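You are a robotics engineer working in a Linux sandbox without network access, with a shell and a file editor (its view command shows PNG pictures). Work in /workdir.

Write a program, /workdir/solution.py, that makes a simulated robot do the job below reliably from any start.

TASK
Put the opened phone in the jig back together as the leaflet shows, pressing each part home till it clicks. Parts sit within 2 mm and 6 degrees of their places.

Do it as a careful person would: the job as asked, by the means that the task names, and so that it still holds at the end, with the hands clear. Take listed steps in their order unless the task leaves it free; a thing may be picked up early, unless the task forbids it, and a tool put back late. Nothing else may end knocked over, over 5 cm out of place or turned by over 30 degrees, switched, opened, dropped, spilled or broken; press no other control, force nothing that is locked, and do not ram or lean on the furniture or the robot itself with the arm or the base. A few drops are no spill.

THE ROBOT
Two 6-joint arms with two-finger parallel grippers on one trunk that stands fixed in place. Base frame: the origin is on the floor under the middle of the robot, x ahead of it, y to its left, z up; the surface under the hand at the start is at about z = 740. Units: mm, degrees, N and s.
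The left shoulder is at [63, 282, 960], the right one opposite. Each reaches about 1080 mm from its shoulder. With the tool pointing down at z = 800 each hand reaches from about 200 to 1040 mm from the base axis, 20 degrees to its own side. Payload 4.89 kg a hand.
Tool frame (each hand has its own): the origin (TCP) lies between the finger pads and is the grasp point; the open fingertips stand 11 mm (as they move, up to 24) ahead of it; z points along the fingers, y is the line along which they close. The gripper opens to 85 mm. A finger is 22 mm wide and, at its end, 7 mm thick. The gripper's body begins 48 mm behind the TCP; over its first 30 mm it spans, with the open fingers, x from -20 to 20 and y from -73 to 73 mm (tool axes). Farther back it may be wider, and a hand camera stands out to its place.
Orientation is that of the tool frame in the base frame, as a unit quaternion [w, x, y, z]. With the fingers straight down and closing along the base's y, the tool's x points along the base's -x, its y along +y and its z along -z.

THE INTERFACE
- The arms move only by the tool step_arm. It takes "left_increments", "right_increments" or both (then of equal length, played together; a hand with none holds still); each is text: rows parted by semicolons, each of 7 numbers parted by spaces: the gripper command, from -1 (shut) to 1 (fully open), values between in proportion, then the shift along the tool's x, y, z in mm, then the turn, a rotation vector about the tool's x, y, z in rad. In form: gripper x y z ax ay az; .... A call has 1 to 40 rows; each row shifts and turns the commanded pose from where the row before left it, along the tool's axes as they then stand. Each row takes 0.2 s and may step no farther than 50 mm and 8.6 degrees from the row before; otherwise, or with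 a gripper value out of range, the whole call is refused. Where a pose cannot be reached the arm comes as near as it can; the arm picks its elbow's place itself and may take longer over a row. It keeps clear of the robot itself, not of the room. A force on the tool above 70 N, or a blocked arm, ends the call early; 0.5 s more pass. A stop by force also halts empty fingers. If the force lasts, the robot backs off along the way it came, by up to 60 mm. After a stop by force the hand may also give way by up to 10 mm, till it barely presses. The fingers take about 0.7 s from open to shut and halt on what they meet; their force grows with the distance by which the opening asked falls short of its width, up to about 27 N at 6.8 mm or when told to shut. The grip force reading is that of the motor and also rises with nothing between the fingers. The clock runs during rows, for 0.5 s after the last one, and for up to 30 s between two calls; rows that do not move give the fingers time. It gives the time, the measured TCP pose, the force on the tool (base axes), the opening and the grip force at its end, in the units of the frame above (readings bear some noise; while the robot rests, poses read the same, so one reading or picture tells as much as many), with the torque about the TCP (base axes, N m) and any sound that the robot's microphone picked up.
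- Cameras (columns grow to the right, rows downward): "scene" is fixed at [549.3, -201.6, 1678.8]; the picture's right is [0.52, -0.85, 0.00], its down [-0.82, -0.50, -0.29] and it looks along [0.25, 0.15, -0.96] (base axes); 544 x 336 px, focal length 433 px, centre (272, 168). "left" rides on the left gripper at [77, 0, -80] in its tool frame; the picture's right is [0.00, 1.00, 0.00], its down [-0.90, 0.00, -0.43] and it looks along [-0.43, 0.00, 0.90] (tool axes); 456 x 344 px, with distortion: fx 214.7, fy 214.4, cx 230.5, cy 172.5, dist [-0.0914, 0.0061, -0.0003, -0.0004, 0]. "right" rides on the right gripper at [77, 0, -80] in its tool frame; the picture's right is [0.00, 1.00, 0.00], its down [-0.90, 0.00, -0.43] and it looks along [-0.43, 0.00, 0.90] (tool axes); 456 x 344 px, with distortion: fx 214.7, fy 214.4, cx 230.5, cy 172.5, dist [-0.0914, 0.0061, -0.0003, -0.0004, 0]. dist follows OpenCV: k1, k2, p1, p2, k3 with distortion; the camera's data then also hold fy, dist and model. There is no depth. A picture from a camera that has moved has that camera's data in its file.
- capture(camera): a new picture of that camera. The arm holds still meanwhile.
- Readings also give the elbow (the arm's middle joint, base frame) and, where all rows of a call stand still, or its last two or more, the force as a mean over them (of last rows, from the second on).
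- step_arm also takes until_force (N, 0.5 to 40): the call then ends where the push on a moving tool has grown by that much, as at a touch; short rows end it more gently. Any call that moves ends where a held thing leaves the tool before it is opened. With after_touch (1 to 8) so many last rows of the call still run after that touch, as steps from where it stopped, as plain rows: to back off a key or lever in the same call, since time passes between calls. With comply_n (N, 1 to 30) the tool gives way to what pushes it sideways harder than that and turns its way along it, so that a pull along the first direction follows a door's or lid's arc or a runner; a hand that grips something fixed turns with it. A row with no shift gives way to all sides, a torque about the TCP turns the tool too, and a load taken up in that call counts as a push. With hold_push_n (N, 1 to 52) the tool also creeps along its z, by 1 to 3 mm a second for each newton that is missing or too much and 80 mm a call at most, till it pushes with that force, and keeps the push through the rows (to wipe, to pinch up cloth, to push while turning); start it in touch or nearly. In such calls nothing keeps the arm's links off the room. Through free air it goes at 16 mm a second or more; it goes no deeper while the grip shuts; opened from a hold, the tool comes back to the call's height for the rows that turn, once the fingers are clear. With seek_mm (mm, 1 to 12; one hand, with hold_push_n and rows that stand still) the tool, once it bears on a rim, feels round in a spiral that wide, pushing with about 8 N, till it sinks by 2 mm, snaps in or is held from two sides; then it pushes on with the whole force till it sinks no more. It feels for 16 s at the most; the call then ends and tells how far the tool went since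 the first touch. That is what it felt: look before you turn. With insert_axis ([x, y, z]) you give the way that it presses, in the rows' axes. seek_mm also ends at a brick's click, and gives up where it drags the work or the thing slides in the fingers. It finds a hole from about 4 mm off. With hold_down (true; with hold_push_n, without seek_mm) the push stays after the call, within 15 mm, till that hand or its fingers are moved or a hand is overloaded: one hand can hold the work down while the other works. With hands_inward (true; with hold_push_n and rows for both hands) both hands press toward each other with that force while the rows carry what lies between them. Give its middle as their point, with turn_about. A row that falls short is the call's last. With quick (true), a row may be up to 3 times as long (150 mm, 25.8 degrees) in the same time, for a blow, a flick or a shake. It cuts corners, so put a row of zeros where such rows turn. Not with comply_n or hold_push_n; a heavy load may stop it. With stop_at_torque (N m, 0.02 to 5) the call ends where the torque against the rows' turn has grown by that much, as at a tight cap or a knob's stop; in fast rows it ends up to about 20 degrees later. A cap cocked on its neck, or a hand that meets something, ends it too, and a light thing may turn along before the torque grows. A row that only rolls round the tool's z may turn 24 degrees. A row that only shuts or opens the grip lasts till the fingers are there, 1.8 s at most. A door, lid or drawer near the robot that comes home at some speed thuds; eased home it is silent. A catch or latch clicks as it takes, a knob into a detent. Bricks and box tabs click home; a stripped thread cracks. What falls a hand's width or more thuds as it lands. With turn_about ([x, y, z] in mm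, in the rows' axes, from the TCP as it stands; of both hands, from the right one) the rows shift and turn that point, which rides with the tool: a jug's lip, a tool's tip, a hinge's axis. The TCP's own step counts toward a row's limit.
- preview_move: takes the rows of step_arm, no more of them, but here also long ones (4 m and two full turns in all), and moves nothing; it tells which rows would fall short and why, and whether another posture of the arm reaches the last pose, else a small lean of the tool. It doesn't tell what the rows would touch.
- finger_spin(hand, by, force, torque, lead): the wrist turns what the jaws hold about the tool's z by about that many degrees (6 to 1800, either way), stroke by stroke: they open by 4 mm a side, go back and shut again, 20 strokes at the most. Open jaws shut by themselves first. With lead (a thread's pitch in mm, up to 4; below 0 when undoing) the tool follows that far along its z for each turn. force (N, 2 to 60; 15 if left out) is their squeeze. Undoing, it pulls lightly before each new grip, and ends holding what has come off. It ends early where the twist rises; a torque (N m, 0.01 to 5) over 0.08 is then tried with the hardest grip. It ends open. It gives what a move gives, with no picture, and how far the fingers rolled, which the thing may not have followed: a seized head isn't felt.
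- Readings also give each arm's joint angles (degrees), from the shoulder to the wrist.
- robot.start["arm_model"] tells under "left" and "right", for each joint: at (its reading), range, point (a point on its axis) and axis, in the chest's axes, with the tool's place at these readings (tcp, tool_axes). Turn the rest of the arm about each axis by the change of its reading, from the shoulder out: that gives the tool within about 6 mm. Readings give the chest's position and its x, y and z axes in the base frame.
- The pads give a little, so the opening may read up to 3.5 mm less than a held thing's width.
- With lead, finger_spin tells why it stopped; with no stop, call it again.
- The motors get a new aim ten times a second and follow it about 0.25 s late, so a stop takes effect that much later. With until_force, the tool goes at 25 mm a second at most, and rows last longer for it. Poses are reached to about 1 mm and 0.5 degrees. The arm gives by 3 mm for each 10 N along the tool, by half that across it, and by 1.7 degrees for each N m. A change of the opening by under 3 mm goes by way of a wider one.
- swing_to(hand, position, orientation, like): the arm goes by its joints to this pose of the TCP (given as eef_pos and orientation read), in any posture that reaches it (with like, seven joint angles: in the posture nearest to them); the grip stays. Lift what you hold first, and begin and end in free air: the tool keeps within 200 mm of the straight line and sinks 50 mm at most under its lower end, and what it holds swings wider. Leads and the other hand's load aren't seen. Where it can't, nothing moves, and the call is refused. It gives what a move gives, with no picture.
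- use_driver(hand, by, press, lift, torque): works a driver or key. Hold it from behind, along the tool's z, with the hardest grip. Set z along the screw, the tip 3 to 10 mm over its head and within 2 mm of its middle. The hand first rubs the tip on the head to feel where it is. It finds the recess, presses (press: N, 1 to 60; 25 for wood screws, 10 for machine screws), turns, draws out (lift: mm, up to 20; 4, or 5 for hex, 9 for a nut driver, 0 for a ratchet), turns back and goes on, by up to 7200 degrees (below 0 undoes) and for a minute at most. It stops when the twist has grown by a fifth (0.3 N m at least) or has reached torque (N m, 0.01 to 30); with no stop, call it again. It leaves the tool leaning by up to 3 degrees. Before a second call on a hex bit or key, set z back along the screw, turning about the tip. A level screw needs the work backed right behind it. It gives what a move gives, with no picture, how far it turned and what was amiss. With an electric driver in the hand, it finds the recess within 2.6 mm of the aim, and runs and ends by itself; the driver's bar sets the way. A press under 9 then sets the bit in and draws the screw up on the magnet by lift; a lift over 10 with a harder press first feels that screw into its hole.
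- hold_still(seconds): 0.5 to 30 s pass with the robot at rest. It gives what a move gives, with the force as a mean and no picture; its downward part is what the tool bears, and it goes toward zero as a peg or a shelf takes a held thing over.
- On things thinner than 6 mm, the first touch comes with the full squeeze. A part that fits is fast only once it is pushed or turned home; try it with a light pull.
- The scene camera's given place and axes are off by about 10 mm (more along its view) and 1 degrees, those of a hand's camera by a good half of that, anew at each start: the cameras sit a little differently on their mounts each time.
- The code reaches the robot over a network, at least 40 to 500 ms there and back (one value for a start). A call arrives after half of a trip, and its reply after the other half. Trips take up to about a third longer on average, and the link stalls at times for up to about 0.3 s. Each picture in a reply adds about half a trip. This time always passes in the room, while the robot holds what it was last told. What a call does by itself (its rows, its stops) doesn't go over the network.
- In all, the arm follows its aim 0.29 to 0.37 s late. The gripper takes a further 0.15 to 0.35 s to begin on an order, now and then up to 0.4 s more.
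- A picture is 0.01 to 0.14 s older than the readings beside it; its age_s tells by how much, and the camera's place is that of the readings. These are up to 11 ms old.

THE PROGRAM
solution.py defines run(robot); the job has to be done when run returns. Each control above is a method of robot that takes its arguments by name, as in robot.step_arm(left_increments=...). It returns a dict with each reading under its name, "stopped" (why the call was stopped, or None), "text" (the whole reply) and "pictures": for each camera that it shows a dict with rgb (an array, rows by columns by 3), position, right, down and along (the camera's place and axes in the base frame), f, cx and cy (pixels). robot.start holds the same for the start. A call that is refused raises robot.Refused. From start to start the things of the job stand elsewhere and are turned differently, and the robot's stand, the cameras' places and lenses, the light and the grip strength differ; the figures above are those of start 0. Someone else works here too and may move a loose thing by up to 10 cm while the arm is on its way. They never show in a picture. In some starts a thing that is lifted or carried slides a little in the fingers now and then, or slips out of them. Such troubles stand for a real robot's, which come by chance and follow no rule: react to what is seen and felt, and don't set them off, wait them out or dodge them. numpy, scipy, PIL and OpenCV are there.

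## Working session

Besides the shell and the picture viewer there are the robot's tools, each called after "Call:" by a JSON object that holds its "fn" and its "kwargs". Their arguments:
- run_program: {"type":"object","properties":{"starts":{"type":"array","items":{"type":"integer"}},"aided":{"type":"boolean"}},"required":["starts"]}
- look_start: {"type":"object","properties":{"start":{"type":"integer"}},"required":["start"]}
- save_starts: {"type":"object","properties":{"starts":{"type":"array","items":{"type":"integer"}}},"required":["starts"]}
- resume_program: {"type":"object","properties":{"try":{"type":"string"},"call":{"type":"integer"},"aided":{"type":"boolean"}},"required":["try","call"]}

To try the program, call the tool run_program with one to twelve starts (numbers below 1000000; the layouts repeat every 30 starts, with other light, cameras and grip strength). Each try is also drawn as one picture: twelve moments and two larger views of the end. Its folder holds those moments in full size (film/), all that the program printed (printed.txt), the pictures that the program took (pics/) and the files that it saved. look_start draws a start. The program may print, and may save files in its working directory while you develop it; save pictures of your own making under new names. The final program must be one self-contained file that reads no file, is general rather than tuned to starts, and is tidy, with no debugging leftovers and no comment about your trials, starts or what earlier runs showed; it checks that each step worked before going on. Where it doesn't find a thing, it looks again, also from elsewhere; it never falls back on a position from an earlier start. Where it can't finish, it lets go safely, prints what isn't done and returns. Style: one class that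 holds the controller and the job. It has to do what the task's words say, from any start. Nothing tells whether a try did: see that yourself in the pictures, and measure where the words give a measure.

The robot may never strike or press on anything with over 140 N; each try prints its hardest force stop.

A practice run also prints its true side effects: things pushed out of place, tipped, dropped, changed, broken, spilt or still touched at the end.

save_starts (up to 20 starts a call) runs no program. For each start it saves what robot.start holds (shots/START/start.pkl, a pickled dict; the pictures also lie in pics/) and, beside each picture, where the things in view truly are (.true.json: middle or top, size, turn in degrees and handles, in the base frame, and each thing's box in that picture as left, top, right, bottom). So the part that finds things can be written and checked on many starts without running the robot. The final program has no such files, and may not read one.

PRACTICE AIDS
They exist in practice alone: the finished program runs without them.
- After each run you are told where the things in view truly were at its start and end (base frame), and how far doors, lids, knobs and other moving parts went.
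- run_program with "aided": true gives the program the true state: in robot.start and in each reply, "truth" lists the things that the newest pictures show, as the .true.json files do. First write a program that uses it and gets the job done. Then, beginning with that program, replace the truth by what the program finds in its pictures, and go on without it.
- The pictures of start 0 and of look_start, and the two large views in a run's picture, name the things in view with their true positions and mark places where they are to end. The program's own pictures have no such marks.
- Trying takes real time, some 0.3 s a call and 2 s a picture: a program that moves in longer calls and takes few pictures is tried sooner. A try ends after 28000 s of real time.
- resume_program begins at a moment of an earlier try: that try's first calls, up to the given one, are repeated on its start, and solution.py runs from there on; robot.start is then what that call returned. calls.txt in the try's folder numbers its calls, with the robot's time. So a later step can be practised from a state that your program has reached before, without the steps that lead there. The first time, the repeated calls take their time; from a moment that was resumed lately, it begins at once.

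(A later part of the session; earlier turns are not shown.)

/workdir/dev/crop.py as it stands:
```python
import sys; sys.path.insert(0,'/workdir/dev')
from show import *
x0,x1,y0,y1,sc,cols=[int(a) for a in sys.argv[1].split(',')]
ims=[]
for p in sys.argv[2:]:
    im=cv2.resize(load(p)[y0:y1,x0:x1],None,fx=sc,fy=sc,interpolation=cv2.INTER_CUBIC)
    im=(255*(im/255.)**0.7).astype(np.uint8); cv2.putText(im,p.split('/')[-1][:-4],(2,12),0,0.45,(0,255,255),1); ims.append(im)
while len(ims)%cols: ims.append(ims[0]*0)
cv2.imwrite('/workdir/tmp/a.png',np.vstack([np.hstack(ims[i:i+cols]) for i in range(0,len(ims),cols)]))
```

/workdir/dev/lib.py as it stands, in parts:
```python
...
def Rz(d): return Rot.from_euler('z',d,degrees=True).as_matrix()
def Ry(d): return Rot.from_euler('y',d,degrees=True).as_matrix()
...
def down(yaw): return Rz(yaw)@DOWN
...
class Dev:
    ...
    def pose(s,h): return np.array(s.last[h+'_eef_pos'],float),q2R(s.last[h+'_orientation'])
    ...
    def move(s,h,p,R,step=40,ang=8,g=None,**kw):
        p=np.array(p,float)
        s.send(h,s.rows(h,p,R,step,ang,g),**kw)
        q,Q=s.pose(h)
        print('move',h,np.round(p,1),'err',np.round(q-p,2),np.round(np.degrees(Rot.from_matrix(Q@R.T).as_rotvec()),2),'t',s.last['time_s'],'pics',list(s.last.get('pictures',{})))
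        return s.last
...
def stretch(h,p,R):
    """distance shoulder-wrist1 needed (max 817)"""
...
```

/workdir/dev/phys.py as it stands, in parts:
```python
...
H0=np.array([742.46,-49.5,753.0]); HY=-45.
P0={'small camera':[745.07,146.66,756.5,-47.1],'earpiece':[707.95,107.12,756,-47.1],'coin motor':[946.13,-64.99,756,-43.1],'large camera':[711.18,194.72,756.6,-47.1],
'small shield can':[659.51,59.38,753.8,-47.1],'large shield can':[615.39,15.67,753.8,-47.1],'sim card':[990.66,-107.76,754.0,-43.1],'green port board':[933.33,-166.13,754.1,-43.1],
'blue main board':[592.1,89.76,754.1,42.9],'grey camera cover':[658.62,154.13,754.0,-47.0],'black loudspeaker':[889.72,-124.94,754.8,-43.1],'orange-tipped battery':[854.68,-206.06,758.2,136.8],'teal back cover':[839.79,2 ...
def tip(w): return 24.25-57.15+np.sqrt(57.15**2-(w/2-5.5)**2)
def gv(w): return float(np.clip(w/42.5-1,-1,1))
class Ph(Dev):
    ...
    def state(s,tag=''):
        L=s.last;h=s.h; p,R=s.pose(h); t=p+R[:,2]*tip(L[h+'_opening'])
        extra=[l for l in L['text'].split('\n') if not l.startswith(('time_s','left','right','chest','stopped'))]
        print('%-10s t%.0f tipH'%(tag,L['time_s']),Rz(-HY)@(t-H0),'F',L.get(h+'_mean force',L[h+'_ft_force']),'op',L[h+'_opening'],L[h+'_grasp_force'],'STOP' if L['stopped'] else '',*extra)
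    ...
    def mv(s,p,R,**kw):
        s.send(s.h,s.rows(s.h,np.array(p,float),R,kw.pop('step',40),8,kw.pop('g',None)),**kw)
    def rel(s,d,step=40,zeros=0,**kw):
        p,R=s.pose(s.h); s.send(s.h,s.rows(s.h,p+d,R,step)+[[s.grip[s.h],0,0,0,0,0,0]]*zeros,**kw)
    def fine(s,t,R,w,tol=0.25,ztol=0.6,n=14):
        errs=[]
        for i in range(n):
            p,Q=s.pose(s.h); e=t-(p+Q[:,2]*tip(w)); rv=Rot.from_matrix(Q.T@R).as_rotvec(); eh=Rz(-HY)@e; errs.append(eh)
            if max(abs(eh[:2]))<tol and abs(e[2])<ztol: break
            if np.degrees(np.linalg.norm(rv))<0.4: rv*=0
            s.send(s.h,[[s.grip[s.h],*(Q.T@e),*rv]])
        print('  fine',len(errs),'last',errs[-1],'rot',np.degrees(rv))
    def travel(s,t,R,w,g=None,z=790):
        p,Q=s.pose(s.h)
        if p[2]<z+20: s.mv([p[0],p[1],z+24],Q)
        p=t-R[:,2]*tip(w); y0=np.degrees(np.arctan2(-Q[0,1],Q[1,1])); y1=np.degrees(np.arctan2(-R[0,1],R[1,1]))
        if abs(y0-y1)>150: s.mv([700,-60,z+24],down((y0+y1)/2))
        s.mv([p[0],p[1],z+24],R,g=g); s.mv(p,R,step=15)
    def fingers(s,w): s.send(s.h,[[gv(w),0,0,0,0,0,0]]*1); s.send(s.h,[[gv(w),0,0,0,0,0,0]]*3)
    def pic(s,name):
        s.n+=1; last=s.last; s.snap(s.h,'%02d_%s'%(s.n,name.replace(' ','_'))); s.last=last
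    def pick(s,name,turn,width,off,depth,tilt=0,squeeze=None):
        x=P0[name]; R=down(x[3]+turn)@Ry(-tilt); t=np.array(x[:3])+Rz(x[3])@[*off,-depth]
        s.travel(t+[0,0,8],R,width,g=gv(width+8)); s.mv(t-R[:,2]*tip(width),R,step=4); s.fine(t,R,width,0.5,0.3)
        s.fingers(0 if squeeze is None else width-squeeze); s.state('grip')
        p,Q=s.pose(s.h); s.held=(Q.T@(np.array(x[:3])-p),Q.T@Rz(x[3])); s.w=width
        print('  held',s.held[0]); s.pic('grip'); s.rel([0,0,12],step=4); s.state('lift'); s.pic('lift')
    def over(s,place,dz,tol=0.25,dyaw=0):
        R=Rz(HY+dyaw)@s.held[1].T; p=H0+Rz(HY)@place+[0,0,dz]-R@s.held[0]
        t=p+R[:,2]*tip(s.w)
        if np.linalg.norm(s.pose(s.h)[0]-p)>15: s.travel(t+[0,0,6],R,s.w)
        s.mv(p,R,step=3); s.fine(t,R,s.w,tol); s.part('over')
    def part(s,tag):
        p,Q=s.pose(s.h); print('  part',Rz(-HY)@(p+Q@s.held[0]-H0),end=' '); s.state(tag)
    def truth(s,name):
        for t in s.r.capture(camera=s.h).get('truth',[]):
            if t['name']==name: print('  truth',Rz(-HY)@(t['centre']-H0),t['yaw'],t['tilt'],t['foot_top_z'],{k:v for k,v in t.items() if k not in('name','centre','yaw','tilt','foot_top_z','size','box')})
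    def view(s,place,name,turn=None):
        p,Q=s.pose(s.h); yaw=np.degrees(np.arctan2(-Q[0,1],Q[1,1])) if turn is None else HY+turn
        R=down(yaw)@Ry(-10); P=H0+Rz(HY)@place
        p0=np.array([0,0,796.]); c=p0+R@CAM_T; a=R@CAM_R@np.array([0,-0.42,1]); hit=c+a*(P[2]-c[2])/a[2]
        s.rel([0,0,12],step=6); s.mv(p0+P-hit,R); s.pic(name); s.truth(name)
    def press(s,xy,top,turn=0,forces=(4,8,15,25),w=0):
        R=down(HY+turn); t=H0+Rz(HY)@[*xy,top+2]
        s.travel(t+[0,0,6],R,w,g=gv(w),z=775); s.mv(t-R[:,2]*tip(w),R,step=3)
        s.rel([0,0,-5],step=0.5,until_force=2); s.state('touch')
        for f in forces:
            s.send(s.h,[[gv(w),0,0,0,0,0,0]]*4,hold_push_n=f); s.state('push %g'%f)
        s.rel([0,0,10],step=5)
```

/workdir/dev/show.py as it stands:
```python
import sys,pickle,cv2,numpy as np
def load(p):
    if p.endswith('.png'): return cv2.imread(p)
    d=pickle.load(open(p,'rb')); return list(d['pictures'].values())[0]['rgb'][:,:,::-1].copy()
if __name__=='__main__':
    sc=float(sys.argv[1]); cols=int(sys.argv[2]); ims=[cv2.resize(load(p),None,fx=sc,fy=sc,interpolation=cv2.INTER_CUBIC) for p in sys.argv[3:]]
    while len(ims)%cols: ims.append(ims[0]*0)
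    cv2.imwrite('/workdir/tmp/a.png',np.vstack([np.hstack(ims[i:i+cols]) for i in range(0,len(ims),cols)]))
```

```bash
cd /workdir; r=$(ls -d runs/* | tail -1); grep -v -E '^(left|chest|right_|time_s|  fine)' $r/printed.txt | cut -c1-130 | head -42;  python3 dev/crop.py 190,260,185,255,4,6 $r/0[1-4]*.pkl $r/09*.pkl $r/1[0-3]*.pkl $r/17*.pkl $r/20*.pkl $r/21*.pkl
```

```text
move left [ 400.  500. 1050.] err [ 0.4 -1.3  0.6] [-0.11 -0.23  0.  ] t 2.7 pics []
earpiece depth 2.5 real 2.73 sq 3 op 13.7 gf 8.6 rise -0.1 [0.07, 0.05, 0.14]
    lifted op 13.7 gf 8.9 None
  truth [-135.03   86.3    12.  ] -47.0 5 [762.0, 767.0] {}
earpiece depth 2.5 real 2.13 sq 1.5 op 13.9 gf 3.8 rise 0.0 [0.22, -0.11, 0.03]
    lifted op 13.9 gf 3.2 None
  truth [-136.44   86.3    10.  ] -47.0 1 [761.0, 765.0] {}
earpiece depth 1.5 real 1.33 sq 1.5 op 12.5 gf 0.3 rise 0.4 [0.1, 0.02, 0.88]
    lifted op 12.5 gf 0.0 None
  truth [-135.03   86.3     2.  ] -47.0 0 [753.0, 756.0] {}
earpiece depth 1.0 real 0.93 sq 1.5 op 13.0 gf 0.1 rise 0.0 [-0.06, -0.21, 0.37]
    lifted op 13.0 gf 0.0 None
  truth [-135.03   86.3     2.  ] -47.0 0 [753.0, 756.0] {}
earpiece depth 1.0 real 1.13 sq 0.8 op 12.9 gf 0.1 rise 0.3 [0.21, 0.18, 0.6]
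    lifted op 12.9 gf 0.0 None
  truth [-135.03   86.3     2.  ] -47.0 0 [753.0, 756.0] {}
earpiece depth 0.6 real 0.73 sq 1.5 op 12.0 gf 0.5 rise 0.3 [0.61, 0.12, 1.34]
    lifted op 12.0 gf 0.0 None
  truth [-135.03   86.3     2.  ] -47.0 0 [753.0, 756.0] {}
earpiece depth 1.5 real 0.83 sq 3 op 11.3 gf 0.1 rise 0.5 [0.04, -0.02, 2.39]
    lifted op 11.3 gf 0.1 None
  truth [-135.03   86.3     2.  ] -47.0 0 [753.0, 756.0] {}
earpiece depth 1.0 real 1.23 sq 3 op 11.2 gf 0.1 rise 1.1 [0.07, -0.27, 2.53]
    lifted op 11.2 gf 0.1 None
  truth [-135.03   86.3     2.  ] -47.0 0 [753.0, 756.0] {}
large shield can depth 2 real 2.24 sq 3 op 18.3 gf 9.9 rise -0.1 [-0.11, -0.14, -0.14]
    lifted op 18.3 gf 10.6 None
  truth [-136.44  -43.81    8.  ] -47.0 4 [759.0, 763.0] {}
large shield can depth 1.5 real 2.04 sq 1.5 op 16.6 gf 0.5 rise 1.1 [-0.09, -0.07, 2.35]
    lifted op 16.3 gf 0.0 None
  truth [-135.74  -43.11    0.  ] -47.0 0 [751.0, 754.0] {}
large shield can depth 1 real 1.04 sq 1.5 op 17.1 gf 0.1 rise 0.1 [-0.4, 0.08, 0.47]
    lifted op 17.1 gf 0.2 None
  truth [-135.74  -43.11    0.  ] -47.0 0 [751.0, 754.0] {}
large shield can depth 1 real 1.24 sq 3 op 14.8 gf 0.3 rise 1.1 [-0.12, -0.07, 2.42]
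    lifted op 14.8 gf 0.0 None
  truth [-135.74  -43.11    0.  ] -48.0 0 [751.0, 754.0] {}
small camera depth 2.5 real 2.63 sq 3 op 8.5 gf 21.1 rise -0.1 [-0.05, 0.18, 0.06]
    lifted op 8.5 gf 20.5 None
  truth [-137.15  140.74   12.  ] -47.0 10 [762.0, 767.0] {}
small camera depth 1.5 real 1.63 sq 1.5 op 6.7 gf 0.5 rise 0.8 [0.4, 0.5, 2.47]
    lifted op 6.7 gf 0.2 None
```

View /workdir/tmp/a.png

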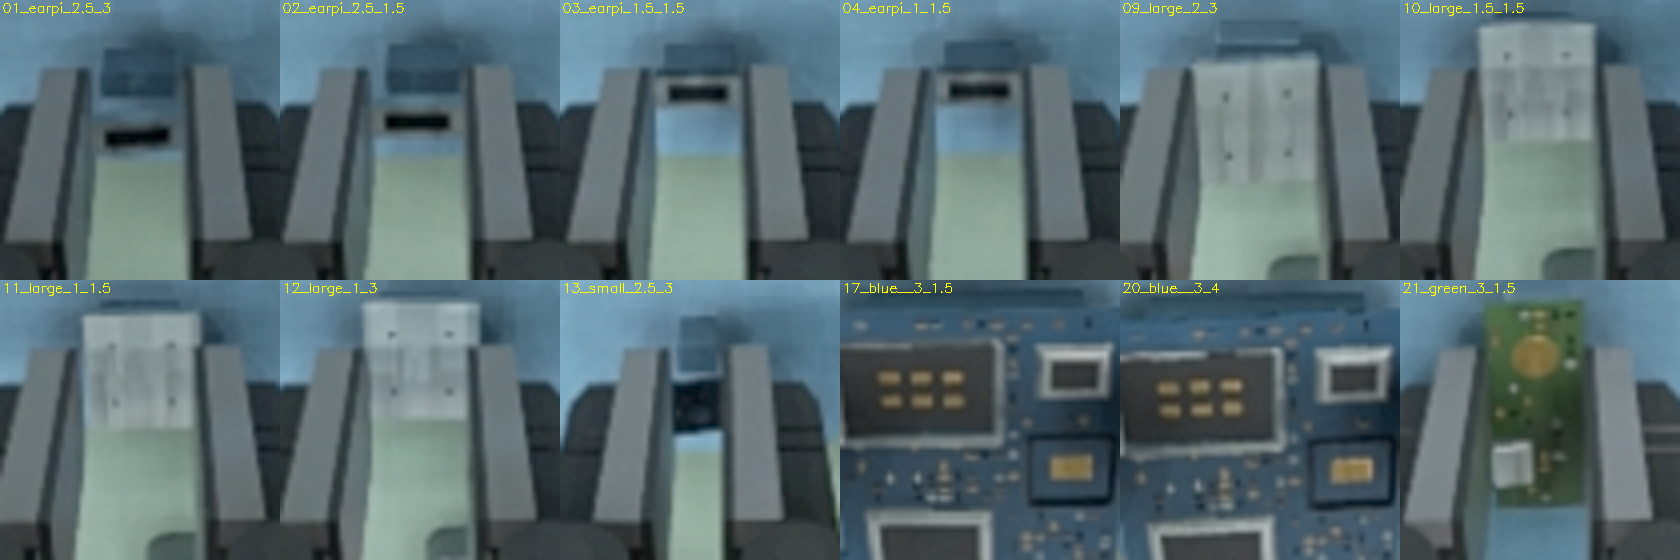

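```bash
cd /workdir; python3 - <<'EOF'
s=open('dev/phys.py').read()
a=s.index("    def pick(s"); b=s.index("    def over(s")
s=s[:a]+'''    def pick(s,name,turn,width,off,depth,tilt=0,squeeze=2,gx=0):
        x=P0[name]; R=down(x[3]+turn)@Ry(-tilt); t=np.array(x[:3])+Rz(x[3])@[*off,0]+R@[-gx,0,depth]
        print('=====',name,'stretch',stretch(s.h,t-R[:,2]*tip(width),R))
        s.travel(t+[0,0,9],R,width,g=gv(width+8)); s.mv(t-R[:,2]*tip(width),R,step=4); s.fine(t,R,width,0.5,0.4)
        s.fingers(width-squeeze); s.state('grip')
        p,Q=s.pose(s.h); c=Q.T@(np.array(x[:3])-p); c[1]=(Q.T@Rz(x[3])@[-off[0],-off[1],0])[1]; s.held=(c,Q.T@Rz(x[3])); s.w=width
        print('  held',s.held[0]); s.pic('grip'); s.rel([0,0,12],step=4); s.state('lift'); s.pic('lift'); s.truth(name)
    def drop(s,name,pl,err=(0,0,0),dz=8,tol=0.25):
        pl=np.array(pl,float); pe=pl+[err[0],err[1],0]
        s.over(pe,dz,1.0,err[2])
        s.rel([0,0,-dz-2],step=0.5,until_force=2); s.part('touch')
        p,Q=s.pose(s.h); z=(p+Q@s.held[0]-H0)[2]-pl[2]
        s.over(pe,z+0.9,tol,err[2]); s.pic('over')
        s.fingers(s.w+2); s.state('open'); s.view(pl,name)
'''+s[b:]
s=s.replace("s.state('push %g'%f)","s.state('push %g'%f)\n            if 'click' in s.last['text']: break")
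s=s.replace("'chest','stopped')","'chest','stopped')")
open('dev/phys.py','w').write(s)
EOF
cat > dev/e7.py <<'EOF'
def run(robot):
    d=Ph(robot)
    d.move('left',[400,500,1050],down(0))
    def job(name,pl,press,*a,**k):
        err=k.pop('err',(0,0,0))
        d.pick(name,*a,**k); d.drop(name,pl,err)
        for xy,turn in press: d.press(xy,max(pl[2]+1.5,4),turn)
        d.view(np.array(pl,float),name)
    job('earpiece',[-60.5,0,3],[((-53.5,0),0)],0,14,(0,0),3.3,gx=7)
    job('small camera',[-60,17,3.5],[((-53.5,17),0)],0,8,(0,0),3.5,gx=6,squeeze=1.5)
    job('green port board',[57,-8,1.1],[((57,-12),90)],90,14,(0,0),3.3)
    job('coin motor',[57,21,3],[((57,17),90)],90,10,(0,0),3,tilt=12,gx=4)
    job('blue main board',[-5.5,0,1.1],[((-30,0),90)],90,44.2,(-25.4,0),3.3,squeeze=3)
EOF
cat dev/lib.py dev/phys.py dev/e7.py > solution.py
```

```text
(no output)
```

Call:
{"fn": "run_program", "kwargs": {"starts": [0], "aided": true}}

```text
start 0: the program ran to its end; ended at 381 s after 256 calls; force stops 0; side effects: none; picture: runs/010_start0/film.png
truly, at the start (base frame, mm): earpiece middle [708.0, 107.0, 755.0], turned -47.0 degrees; green port board middle [933.0, -166.0, 755.0], turned -43.0 degrees; blue main board middle [592.0, 90.0, 754.0], turned 43.0 degrees; large shield can middle [615.0, 16.0, 753.0], turned -47.0 degrees; small shield can middle [659.0, 59.0, 753.0], turned -47.0 degrees; large camera middle [711.0, 195.0, 755.0], turned -47.0 degrees; sim card middle [991.0, -108.0, 753.0], turned -43.0 degrees; grey camera cover middle [659.0, 154.0, 752.0], turned -47.0 degrees; black loudspeaker middle [890.0, -125.0, 753.0], turned -43.0 degrees; orange-tipped battery middle [855.0, -206.0, 756.0], turned 137.0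 degrees; teal back cover middle [840.0, 30.0, 758.0], turned -36.0 degrees; open handset middle [742.0, -50.0, 754.0], turned -45.0 degrees; blue parts rest middle [653.0, 111.0, 746.0], turned -47.0 degrees; phone leaflet middle [959.0, 162.0, 873.0], turned -40.0 degrees; blue parts rest middle [913.0, -144.0, 746.0], turned -43.0 degrees; blue parts rest middle [840.0, 30.0, 749.0], turned -36.0 degrees
truly, at the end (base frame, mm): earpiece middle [700.0, -7.0, 755.0], turned -41.0 degrees; small camera middle [713.0, 6.0, 755.0], turned -34.0 degrees; coin motor middle [798.0, -75.0, 755.0], turned -45.0 degrees; green port board middle [778.0, -96.0, 755.0], turned -44.0 degrees; blue main board middle [739.0, -46.0, 754.0], turned -45.0 degrees; large shield can middle [615.0, 16.0, 753.0], turned -47.0 degrees; small shield can middle [659.0, 59.0, 753.0], turned -47.0 degrees; large camera middle [711.0, 195.0, 755.0], turned -47.0 degrees; sim card middle [991.0, -108.0, 753.0], turned -43.0 degrees; grey camera cover middle [659.0, 154.0, 752.0], turned -47.0 degrees; black loudspeaker middle [890.0, -125.0, 753.0], turned -43.0 degrees; orange-tipped battery middle [855.0, -206.0, 756.0], turned 137.0 degrees; teal back cover middle [840.0, 30.0, 758.0], turned -36.0 degrees; open handset middle [743.0, -50.0, 754.0], turned -45.0 degrees; blue parts rest middle [840.0, 30.0, 749.0], turned -36.0 degrees; blue parts rest middle [653.0, 111.0, 746.0], turned -47.0 degrees
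      t243 tipH [154.82 137.22  13.27] F [0.3, -0.9, -0.7] op 10.2 4.4 
  truth [154.88 132.96  14.  ] -43.0 0 [765.0, 768.0] {}
  fine 1 last [ 0.74 -0.01 -0.37] rot [-0.17 -0.3   0.12]
  part [56.26 21.02 11.4 ] over       t251 tipH [56.27 25.17  9.54] F [0.0, 1.1, -1.2] op 10.2 3.9 
  part [56.9  20.95  7.9 ] touch      t254 tipH [56.91 25.1   6.04] F [-0.8, -0.4, 0.0] op 10.2 4.0 STOP
  fine 14 last [-0.58 -0.45 -0.73] rot [0. 0. 0.]
  part [56.18 20.59  8.4 ] over       t273 tipH [56.18 24.76  6.59] F [-0.3, 0.0, 0.4] op 10.2 3.4 
open       t278 tipH [56.25 24.83  6.59] F [-0.19, -0.06, 0.31] op 12.1 0.0 
  truth [58.01 20.53  3.  ] -45.0 0 [754.0, 757.0] {}
touch      t289 tipH [55.86 16.91  3.42] F [0.3, -1.0, 0.5] op 0.0 21.8 STOP heard: snap
push 4     t291 tipH [56.08 16.98  2.82] F [-1.11, -0.22, 3.27] op 0.0 17.0 
push 8     t293 tipH [56.19 17.18  2.72] F [-2.72, 0.45, 6.82] op 0.0 17.2 
push 15    t295 tipH [56.05 17.33  2.52] F [-5.29, -0.42, 13.84] op 0.0 16.8 
push 25    t297 tipH [56.07 17.37  2.52] F [-8.69, -1.1, 23.19] op 0.0 17.2 
  truth [57.3  21.24  2.  ] -45.0 0 [753.0, 756.0] {}
===== blue main board stretch 601.4192553633678
  fine 3 last [ 0.18  0.31 -0.31] rot [ 0.32 -0.14 -0.08]
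grip       t317 tipH [-205.9  -33.4   -1.9] F [0.06, -0.04, -0.33] op 44.1 8.0 
  held [  0.15 -25.4   18.66]
lift       t319 tipH [-205.83  -33.61    9.  ] F [0.0, 0.1, -0.1] op 44.1 7.9 
  truth [-205.03   -7.75   13.  ] 43.0 0 [764.0, 767.0] {}
  fine 1 last [-0.21  0.41  0.6 ] rot [-0.02  0.01  0.11]
  part [-5.29 -0.36  8.51] over       t329 tipH [-30.7   -0.23   5.5 ] F [0.5, -0.3, 0.1] op 44.1 7.6 
  part [-5.82 -1.12  6.06] touch      t332 tipH [-31.24  -0.99   3.1 ] F [0.7, 0.3, 1.0] op 44.1 7.3 STOP
  fine 14 last [-0.85 -1.5   0.36] rot [-0.  0.  0.]
  part [-6.42 -0.08  7.41] over       t351 tipH [-31.83   0.05   4.4 ] F [0.1, -0.1, 0.5] op 44.1 7.7 
open       t356 tipH [-31.76  -0.02   4.64] F [0.01, 0.15, 0.14] op 46.3 0.0 
  truth [-4.92  0.03  3.  ] -45.0 0 [754.0, 757.0] {}
touch      t367 tipH [-30.91   0.78   3.82] F [-0.3, 0.3, 1.1] op 0.0 17.2 STOP
push 4     t369 tipH [-31.06   0.64   2.62] F [-0.88, -0.48, 2.91] op 0.0 17.6  heard: snap
push 8     t371 tipH [-31.07   0.59   2.52] F [-1.86, -0.66, 7.31] op 0.0 17.4 
push 15    t373 tipH [-30.93   0.59   2.32] F [-3.45, -1.55, 13.34] op 0.0 16.6 
push 25    t375 tipH [-30.94   0.69   2.12] F [-6.4, -3.02, 22.83] op 0.0 17.3 
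  truth [-4.92  0.03  1.  ] -45.0 0 [753.0, 756.0] {}
```

```bash
cd /workdir; r=$(ls -d runs/* | tail -1); head -62 $r/printed.txt | cut -c1-200
```

```text
move left [ 400.  500. 1050.] err [ 0.4 -1.3  0.6] [-0.11 -0.23  0.  ] t 2.7 pics []
===== earpiece stretch 727.5111516755196
  fine 4 last [ 0.18  0.24 -0.27] rot [ 0.11 -0.05 -0.08]
grip       t17 tipH [-128.33   85.85   -0.03] F [-0.12, -0.04, -0.1] op 13.9 8.4 
  held [ 6.84  0.   21.21]
lift       t19 tipH [-128.61   86.27   12.37] F [-0.2, -0.7, 0.5] op 13.9 8.7 
  truth [-135.03   86.3    15.  ] -47.0 3 [766.0, 770.0] {}
  fine 2 last [-0.34  0.31 -0.1 ] rot [-0.09 -0.21 -0.1 ]
  part [-60.15  -0.3   11.12] over       t28 tipH [-53.32  -0.32   8.07] F [-0.2, 0.2, -0.6] op 13.9 8.2 
  part [-60.2   -0.9    5.22] touch      t33 tipH [-53.37  -0.89   2.17] F [0.3, -0.4, 0.9] op 13.9 5.5 STOP
  fine 14 last [0.41 0.04 0.42] rot [ 0. -0. -0.]
  part [-59.97  -0.42   5.71] over       t52 tipH [-53.14  -0.44   2.67] F [0.1, -0.2, -0.2] op 13.9 5.8 
open       t57 tipH [-53.16  -0.4    2.81] F [-0.24, -0.21, -0.12] op 16.2 0.1 
  truth [-60.78   0.74   3.  ] -41.0 0 [754.0, 757.0] {}
touch      t70 tipH [-54.67   0.04   3.02] F [0.4, -0.2, -0.1] op 0.0 16.8 STOP heard: snap
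push 4     t72 tipH [-54.64  -0.04   2.92] F [-0.17, 0.16, 3.73] op 0.0 16.8 
push 8     t73 tipH [-54.62   0.05   2.72] F [-1.3, -1.1, 7.18] op 0.0 16.7 
push 15    t75 tipH [-54.57   0.03   2.52] F [-2.26, -1.25, 13.02] op 0.0 17.2 
push 25    t77 tipH [-54.31   0.07   2.42] F [-4.51, -2.58, 23.32] op 0.0 17.1 
  truth [-60.08   0.03   2.  ] -41.0 0 [753.0, 756.0] {}
===== small camera stretch 781.6711473754784
  fine 10 last [-0.37  0.47  0.33] rot [ 0.26  0.01 -0.19]
grip       t105 tipH [-129.92  139.7    -0.13] F [0.01, 0.15, 0.0] op 7.7 4.2 
  held [ 6.97  0.   20.61]
lift       t107 tipH [-131.03  140.33   12.07] F [-0.4, 0.1, 0.0] op 7.7 4.4 
  truth [-138.56  140.74   16.  ] -47.0 2 [767.0, 771.0] {}
  fine 1 last [-0.98 -0.26  0.4 ] rot [ 0.32 -0.14  0.16]
  part [-59.01  17.22  11.12] over       t115 tipH [-52.05  17.22   7.47] F [0.1, -0.1, 0.1] op 7.7 4.7 
  part [-59.03  17.17   5.83] touch      t118 tipH [-52.08  17.16   2.17] F [0.5, -0.6, 0.9] op 7.7 4.5 STOP
  fine 14 last [0.35 0.34 0.32] rot [-0.  0.  0.]
  part [-60.22  17.79   6.28] over       t138 tipH [-53.24  17.75   2.68] F [-0.3, 0.4, -0.4] op 7.7 4.2 
open       t143 tipH [-53.17  17.68   2.86] F [0.05, -0.13, 0.23] op 9.5 0.0 
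  truth [-60.78  17.71   3.  ] -34.0 1 [754.0, 759.0] {}
touch      t155 tipH [-53.94  16.4    4.12] F [0.0, 0.4, 1.0] op 0.0 17.2 STOP heard: snap
push 4     t157 tipH [-53.87  16.61   3.92] F [-0.55, -0.34, 3.97] op 0.0 17.4 
push 8     t159 tipH [-53.87  16.61   3.72] F [-1.72, -0.82, 7.25] op 0.0 17.3 
push 15    t161 tipH [-54.1   16.86   3.32] F [-3.55, -2.04, 13.46] op 0.0 16.8 
push 25    t163 tipH [-53.96  16.86   3.02] F [-6.22, -3.93, 23.34] op 0.0 16.8 
  truth [-60.08  18.41   2.  ] -34.0 0 [753.0, 757.0] {}
===== green port board stretch 801.7343923084414
  fine 5 last [-0.12  0.38 -0.17] rot [-0.05  0.11 -0.23]
grip       t186 tipH [218.05  51.9   -2.13] F [-0.16, 0.02, -0.25] op 14.1 4.0 
  held [-0.62  0.   21.  ]
lift       t188 tipH [217.91  52.05   9.57] F [1.0, 0.2, -1.0] op 14.1 3.8 
  truth [217.82  53.06  14.  ] -43.0 11 [764.0, 770.0] {}
  fine 1 last [-0.35  0.14  0.4 ] rot [-0.25  0.02 -0.25]
  part [57.34 -8.15  8.7 ] over       t196 tipH [57.36 -8.76  5.47] F [0.1, -0.5, 0.1] op 14.1 4.2 
  part [57.06 -8.15  8.2 ] touch      t199 tipH [57.08 -8.76  4.97] F [-1.1, 1.4, 0.5] op 14.1 3.2 STOP
  fine 1 last [-0.13  0.05  0.1 ] rot [0.28 0.24 0.26]
  part [57.14 -8.07  9.  ] over       t200 tipH [57.14 -8.67  5.77] F [0.5, -0.4, 0.7] op 13.8 3.8 
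open       t204 tipH [57.14 -8.67  5.82] F [0.07, -0.01, 0.09] op 16.7 0.1 
  truth [58.01 -7.75  3.  ] -44.0 0 [754.0, 758.0] {}
touch      t216 tipH [ 57.11 -11.46   3.42] F [0.1, 0.0, 0.7] op 0.0 19.0 STOP heard: snap
push 4     t218 tipH [ 57.2  -11.21   3.22] F [-0.85, -0.52, 3.82] op 0.0 19.5 
push 8     t220 tipH [ 57.08 -10.84   3.02] F [-1.76, -0.49, 7.0] op 0.0 19.3 
push 15    t222 tipH [57.24 -9.98  2.82] F [-2.45, 1.55, 13.32] op 0.0 19.1 
push 25    t224 tipH [57.35 -8.83  2.32] F [-2.89, 1.52, 23.08] op 0.0 19.0 
  truth [58.01 -9.16  2.  ] -44.0 0 [753.0, 757.0] {}
===== coin motor stretch 801.3851994584971
  fine 2 last [ 0.36  0.31 -0.27] rot [ 0.12 -0.18 -0.12]
grip       t241 tipH [154.82 137.22   1.17] F [-0.28, -0.21, 0.08] op 10.2 3.6 
  held [ 3.7  0.  21.6]
```

```bash
cd /workdir; ls; ls dev runs shots | head -100; cat dev/lib.py dev/phys.py dev/e7.py
```

```text
dev
pics
runs
shots
solution.py
start0
tmp
dev:
ba.py
chk.py
crop.py
e1.py
e2.py
e3.py
e4.py
e5.py
e6.py
e7.py
lib.py
models.py
parts0.py
phys.py
show.py
vis.py

runs:
003_start4
004_start0
005_start0
006_start0
007_start0
008_start0
009_start0
010_start0

shots:
0
1
10
11
12
13
14
15
16
17
18
19
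2
20
21
22
23
24
25
26
27
28
29
3
4
5
6
7
8
9
import numpy as np, pickle, time, os
from scipy.spatial.transform import Rotation as Rot
def q2R(q): return Rot.from_quat([q[1],q[2],q[3],q[0]]).as_matrix()
def R2q(R):
    x,y,z,w=Rot.from_matrix(R).as_quat(); return [w,x,y,z]
def Rz(d): return Rot.from_euler('z',d,degrees=True).as_matrix()
def Ry(d): return Rot.from_euler('y',d,degrees=True).as_matrix()
def Rx(d): return Rot.from_euler('x',d,degrees=True).as_matrix()
DOWN=np.diag([-1.,1,-1])
def down(yaw): return Rz(yaw)@DOWN
CAM_T=np.array([77.,0,-80]); 
CAM_R=np.array([[0,1,0],[-0.9023,0,-0.4311],[-0.4311,0,0.9023]]).T
class Dev:
    def __init__(s,robot):
        s.r=robot; s.last=robot.start; s.grip={'left':1.,'right':1.}; s.log=[]
        s.cmd={h:s.pose(h) for h in s.grip}
    def pose(s,h): return np.array(s.last[h+'_eef_pos'],float),q2R(s.last[h+'_orientation'])
    def rows(s,h,p,R,step=40,ang=8,g=None,frm=None):
        p0,R0=frm or s.pose(h)
        if g is None: g=s.grip[h]
        rv=Rot.from_matrix(R0.T@R).as_rotvec()
        n=int(max(1,np.ceil(np.linalg.norm(p-p0)/step),np.ceil(np.degrees(np.linalg.norm(rv))/ang)))
        out=[];Rc=R0
        for i in range(n):
            out.append([g,*(Rc.T@(p-p0)/n),*(rv/n)])
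            Rc=Rc@Rot.from_rotvec(rv/n).as_matrix()
        return out
    def send(s,h,rows,**kw):
        for i in range(0,len(rows),40):
            txt='; '.join(' '.join('%.5f'%v for v in r) for r in rows[i:i+40])
            s.last=s.r.step_arm(**{h+'_increments':txt},**kw)
            s.grip[h]=rows[i:i+40][-1][0]
            if s.last['stopped']: print('STOP',s.last['stopped']);break
        return s.last
    def move(s,h,p,R,step=40,ang=8,g=None,**kw):
        p=np.array(p,float)
        s.send(h,s.rows(h,p,R,step,ang,g),**kw)
        q,Q=s.pose(h)
        print('move',h,np.round(p,1),'err',np.round(q-p,2),np.round(np.degrees(Rot.from_matrix(Q@R.T).as_rotvec()),2),'t',s.last['time_s'],'pics',list(s.last.get('pictures',{})))
        return s.last
    def cam_to(s,h,c,look,yaw,**kw):
        """camera at c looking at look; yaw: heading of picture's down"""
        c=np.array(c,float);a=np.array(look,float)-c;a/=np.linalg.norm(a)
        d=Rz(yaw)@np.array([1.,0,0]); r=np.cross(d,a); r/=np.linalg.norm(r); d=np.cross(a,r)
        R=np.c_[r,d,a]@CAM_R.T
        return s.move(h,c-R@CAM_T,R,**kw)
    def snap(s,h,name):
        rep=s.r.capture(camera=h); s.last=rep if h+'_eef_pos' in rep else s.last
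        d={k:v for k,v in rep.items()}
        d['name']=name; d['hand']=h
        pickle.dump(d,open(name+'.pkl','wb'))
        return rep
def stretch(h,p,R):
    """distance shoulder-wrist1 needed (max 817)"""
    s=-1 if h=='right' else 1
    w=np.array(p,float)-242*R[:,2]-np.array([60,420*s,960])
    r=np.hypot(w[0],w[1]); a=np.arctan2(w[1],w[0])+s*np.arcsin(133/r)
    f=np.array([np.cos(a),np.sin(a),0]); n=np.array([-np.sin(a),np.cos(a),0])
    a5=np.cross(R[:,2],n); a5/=np.linalg.norm(a5)
    w1=w-100*a5
    return np.hypot(w1@f,w1[2])
np.set_printoptions(suppress=True,precision=2,linewidth=170)
H0=np.array([742.46,-49.5,753.0]); HY=-45.
P0={'small camera':[745.07,146.66,756.5,-47.1],'earpiece':[707.95,107.12,756,-47.1],'coin motor':[946.13,-64.99,756,-43.1],'large camera':[711.18,194.72,756.6,-47.1],
'small shield can':[659.51,59.38,753.8,-47.1],'large shield can':[615.39,15.67,753.8,-47.1],'sim card':[990.66,-107.76,754.0,-43.1],'green port board':[933.33,-166.13,754.1,-43.1],
'blue main board':[592.1,89.76,754.1,42.9],'grey camera cover':[658.62,154.13,754.0,-47.0],'black loudspeaker':[889.72,-124.94,754.8,-43.1],'orange-tipped battery':[854.68,-206.06,758.2,136.8],'teal back cover':[839.79,29.56,759.8,-35.93]}
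def tip(w): return 24.25-57.15+np.sqrt(57.15**2-(w/2-5.5)**2)
def gv(w): return float(np.clip(w/42.5-1,-1,1))
class Ph(Dev):
    h='right'
    def __init__(s,robot):
        Dev.__init__(s,robot); s.grip['right']=gv(s.last['right_opening']); s.n=0
    def state(s,tag=''):
        L=s.last;h=s.h; p,R=s.pose(h); t=p+R[:,2]*tip(L[h+'_opening'])
        extra=[l for l in L['text'].split('\n') if not l.startswith(('time_s','left','right','chest','stopped'))]
        print('%-10s t%.0f tipH'%(tag,L['time_s']),Rz(-HY)@(t-H0),'F',L.get(h+'_mean force',L[h+'_ft_force']),'op',L[h+'_opening'],L[h+'_grasp_force'],'STOP' if L['stopped'] else '',*extra)
    def send(s,h,rows,**kw):
        for i in range(0,len(rows),40):
            txt='; '.join(' '.join('%.5f'%v for v in r) for r in rows[i:i+40])
            s.last=s.r.step_arm(**{h+'_increments':txt},**kw); s.grip[h]=rows[i:i+40][-1][0]
            if s.last['stopped']: break
        return s.last
    def mv(s,p,R,**kw):
        s.send(s.h,s.rows(s.h,np.array(p,float),R,kw.pop('step',40),8,kw.pop('g',None)),**kw)
    def rel(s,d,step=40,zeros=0,**kw):
        p,R=s.pose(s.h); s.send(s.h,s.rows(s.h,p+d,R,step)+[[s.grip[s.h],0,0,0,0,0,0]]*zeros,**kw)
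    def fine(s,t,R,w,tol=0.25,ztol=0.6,n=14):
        errs=[]
        for i in range(n):
            p,Q=s.pose(s.h); e=t-(p+Q[:,2]*tip(w)); rv=Rot.from_matrix(Q.T@R).as_rotvec(); eh=Rz(-HY)@e; errs.append(eh)
            if max(abs(eh[:2]))<tol and abs(e[2])<ztol: break
            if np.degrees(np.linalg.norm(rv))<0.4: rv*=0
            s.send(s.h,[[s.grip[s.h],*(Q.T@e),*rv]])
        print('  fine',len(errs),'last',errs[-1],'rot',np.degrees(rv))
    def travel(s,t,R,w,g=None,z=790):
        p,Q=s.pose(s.h)
        if p[2]<z+20: s.mv([p[0],p[1],z+24],Q)
        p=t-R[:,2]*tip(w); y0=np.degrees(np.arctan2(-Q[0,1],Q[1,1])); y1=np.degrees(np.arctan2(-R[0,1],R[1,1]))
        if abs(y0-y1)>150: s.mv([700,-60,z+24],down((y0+y1)/2))
        s.mv([p[0],p[1],z+24],R,g=g); s.mv(p,R,step=15)
    def fingers(s,w): s.send(s.h,[[gv(w),0,0,0,0,0,0]]*1); s.send(s.h,[[gv(w),0,0,0,0,0,0]]*3)
    def pic(s,name):
        s.n+=1; last=s.last; s.snap(s.h,'%02d_%s'%(s.n,name.replace(' ','_'))); s.last=last
    def pick(s,name,turn,width,off,depth,tilt=0,squeeze=2,gx=0):
        x=P0[name]; R=down(x[3]+turn)@Ry(-tilt); t=np.array(x[:3])+Rz(x[3])@[*off,0]+R@[-gx,0,depth]
        print('=====',name,'stretch',stretch(s.h,t-R[:,2]*tip(width),R))
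        s.travel(t+[0,0,9],R,width,g=gv(width+8)); s.mv(t-R[:,2]*tip(width),R,step=4); s.fine(t,R,width,0.5,0.4)
        s.fingers(width-squeeze); s.state('grip')
        p,Q=s.pose(s.h); c=Q.T@(np.array(x[:3])-p); c[1]=(Q.T@Rz(x[3])@[-off[0],-off[1],0])[1]; s.held=(c,Q.T@Rz(x[3])); s.w=width
        print('  held',s.held[0]); s.pic('grip'); s.rel([0,0,12],step=4); s.state('lift'); s.pic('lift'); s.truth(name)
    def drop(s,name,pl,err=(0,0,0),dz=8,tol=0.25):
        pl=np.array(pl,float); pe=pl+[err[0],err[1],0]
        s.over(pe,dz,1.0,err[2])
        s.rel([0,0,-dz-2],step=0.5,until_force=2); s.part('touch')
        p,Q=s.pose(s.h); z=(p+Q@s.held[0]-H0)[2]-pl[2]
        s.over(pe,z+0.9,tol,err[2]); s.pic('over')
        s.fingers(s.w+2); s.state('open'); s.view(pl,name)
    def over(s,place,dz,tol=0.25,dyaw=0):
        R=Rz(HY+dyaw)@s.held[1].T; p=H0+Rz(HY)@place+[0,0,dz]-R@s.held[0]
        t=p+R[:,2]*tip(s.w)
        if np.linalg.norm(s.pose(s.h)[0]-p)>15: s.travel(t+[0,0,6],R,s.w)
        s.mv(p,R,step=3); s.fine(t,R,s.w,tol); s.part('over')
    def part(s,tag):
        p,Q=s.pose(s.h); print('  part',Rz(-HY)@(p+Q@s.held[0]-H0),end=' '); s.state(tag)
    def truth(s,name):
        for t in s.r.capture(camera=s.h).get('truth',[]):
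            if t['name']==name: print('  truth',Rz(-HY)@(t['centre']-H0),t['yaw'],t['tilt'],t['foot_top_z'],{k:v for k,v in t.items() if k not in('name','centre','yaw','tilt','foot_top_z','size','box')})
    def view(s,place,name,turn=None):
        p,Q=s.pose(s.h); yaw=np.degrees(np.arctan2(-Q[0,1],Q[1,1])) if turn is None else HY+turn
        R=down(yaw)@Ry(-10); P=H0+Rz(HY)@place
        p0=np.array([0,0,796.]); c=p0+R@CAM_T; a=R@CAM_R@np.array([0,-0.42,1]); hit=c+a*(P[2]-c[2])/a[2]
        s.rel([0,0,12],step=6); s.mv(p0+P-hit,R); s.pic(name); s.truth(name)
    def press(s,xy,top,turn=0,forces=(4,8,15,25),w=0):
        R=down(HY+turn); t=H0+Rz(HY)@[*xy,top+2]
        s.travel(t+[0,0,6],R,w,g=gv(w),z=775); s.mv(t-R[:,2]*tip(w),R,step=3)
        s.rel([0,0,-5],step=0.5,until_force=2); s.state('touch')
        for f in forces:
            s.send(s.h,[[gv(w),0,0,0,0,0,0]]*4,hold_push_n=f); s.state('push %g'%f)
            if 'click' in s.last['text']: break
        s.rel([0,0,10],step=5)
def run(robot):
    d=Ph(robot)
    d.move('left',[400,500,1050],down(0))
    def job(name,pl,press,*a,**k):
        err=k.pop('err',(0,0,0))
        d.pick(name,*a,**k); d.drop(name,pl,err)
        for xy,turn in press: d.press(xy,max(pl[2]+1.5,4),turn)
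        d.view(np.array(pl,float),name)
    job('earpiece',[-60.5,0,3],[((-53.5,0),0)],0,14,(0,0),3.3,gx=7)
    job('small camera',[-60,17,3.5],[((-53.5,17),0)],0,8,(0,0),3.5,gx=6,squeeze=1.5)
    job('green port board',[57,-8,1.1],[((57,-12),90)],90,14,(0,0),3.3)
    job('coin motor',[57,21,3],[((57,17),90)],90,10,(0,0),3,tilt=12,gx=4)
    job('blue main board',[-5.5,0,1.1],[((-30,0),90)],90,44.2,(-25.4,0),3.3,squeeze=3)
```

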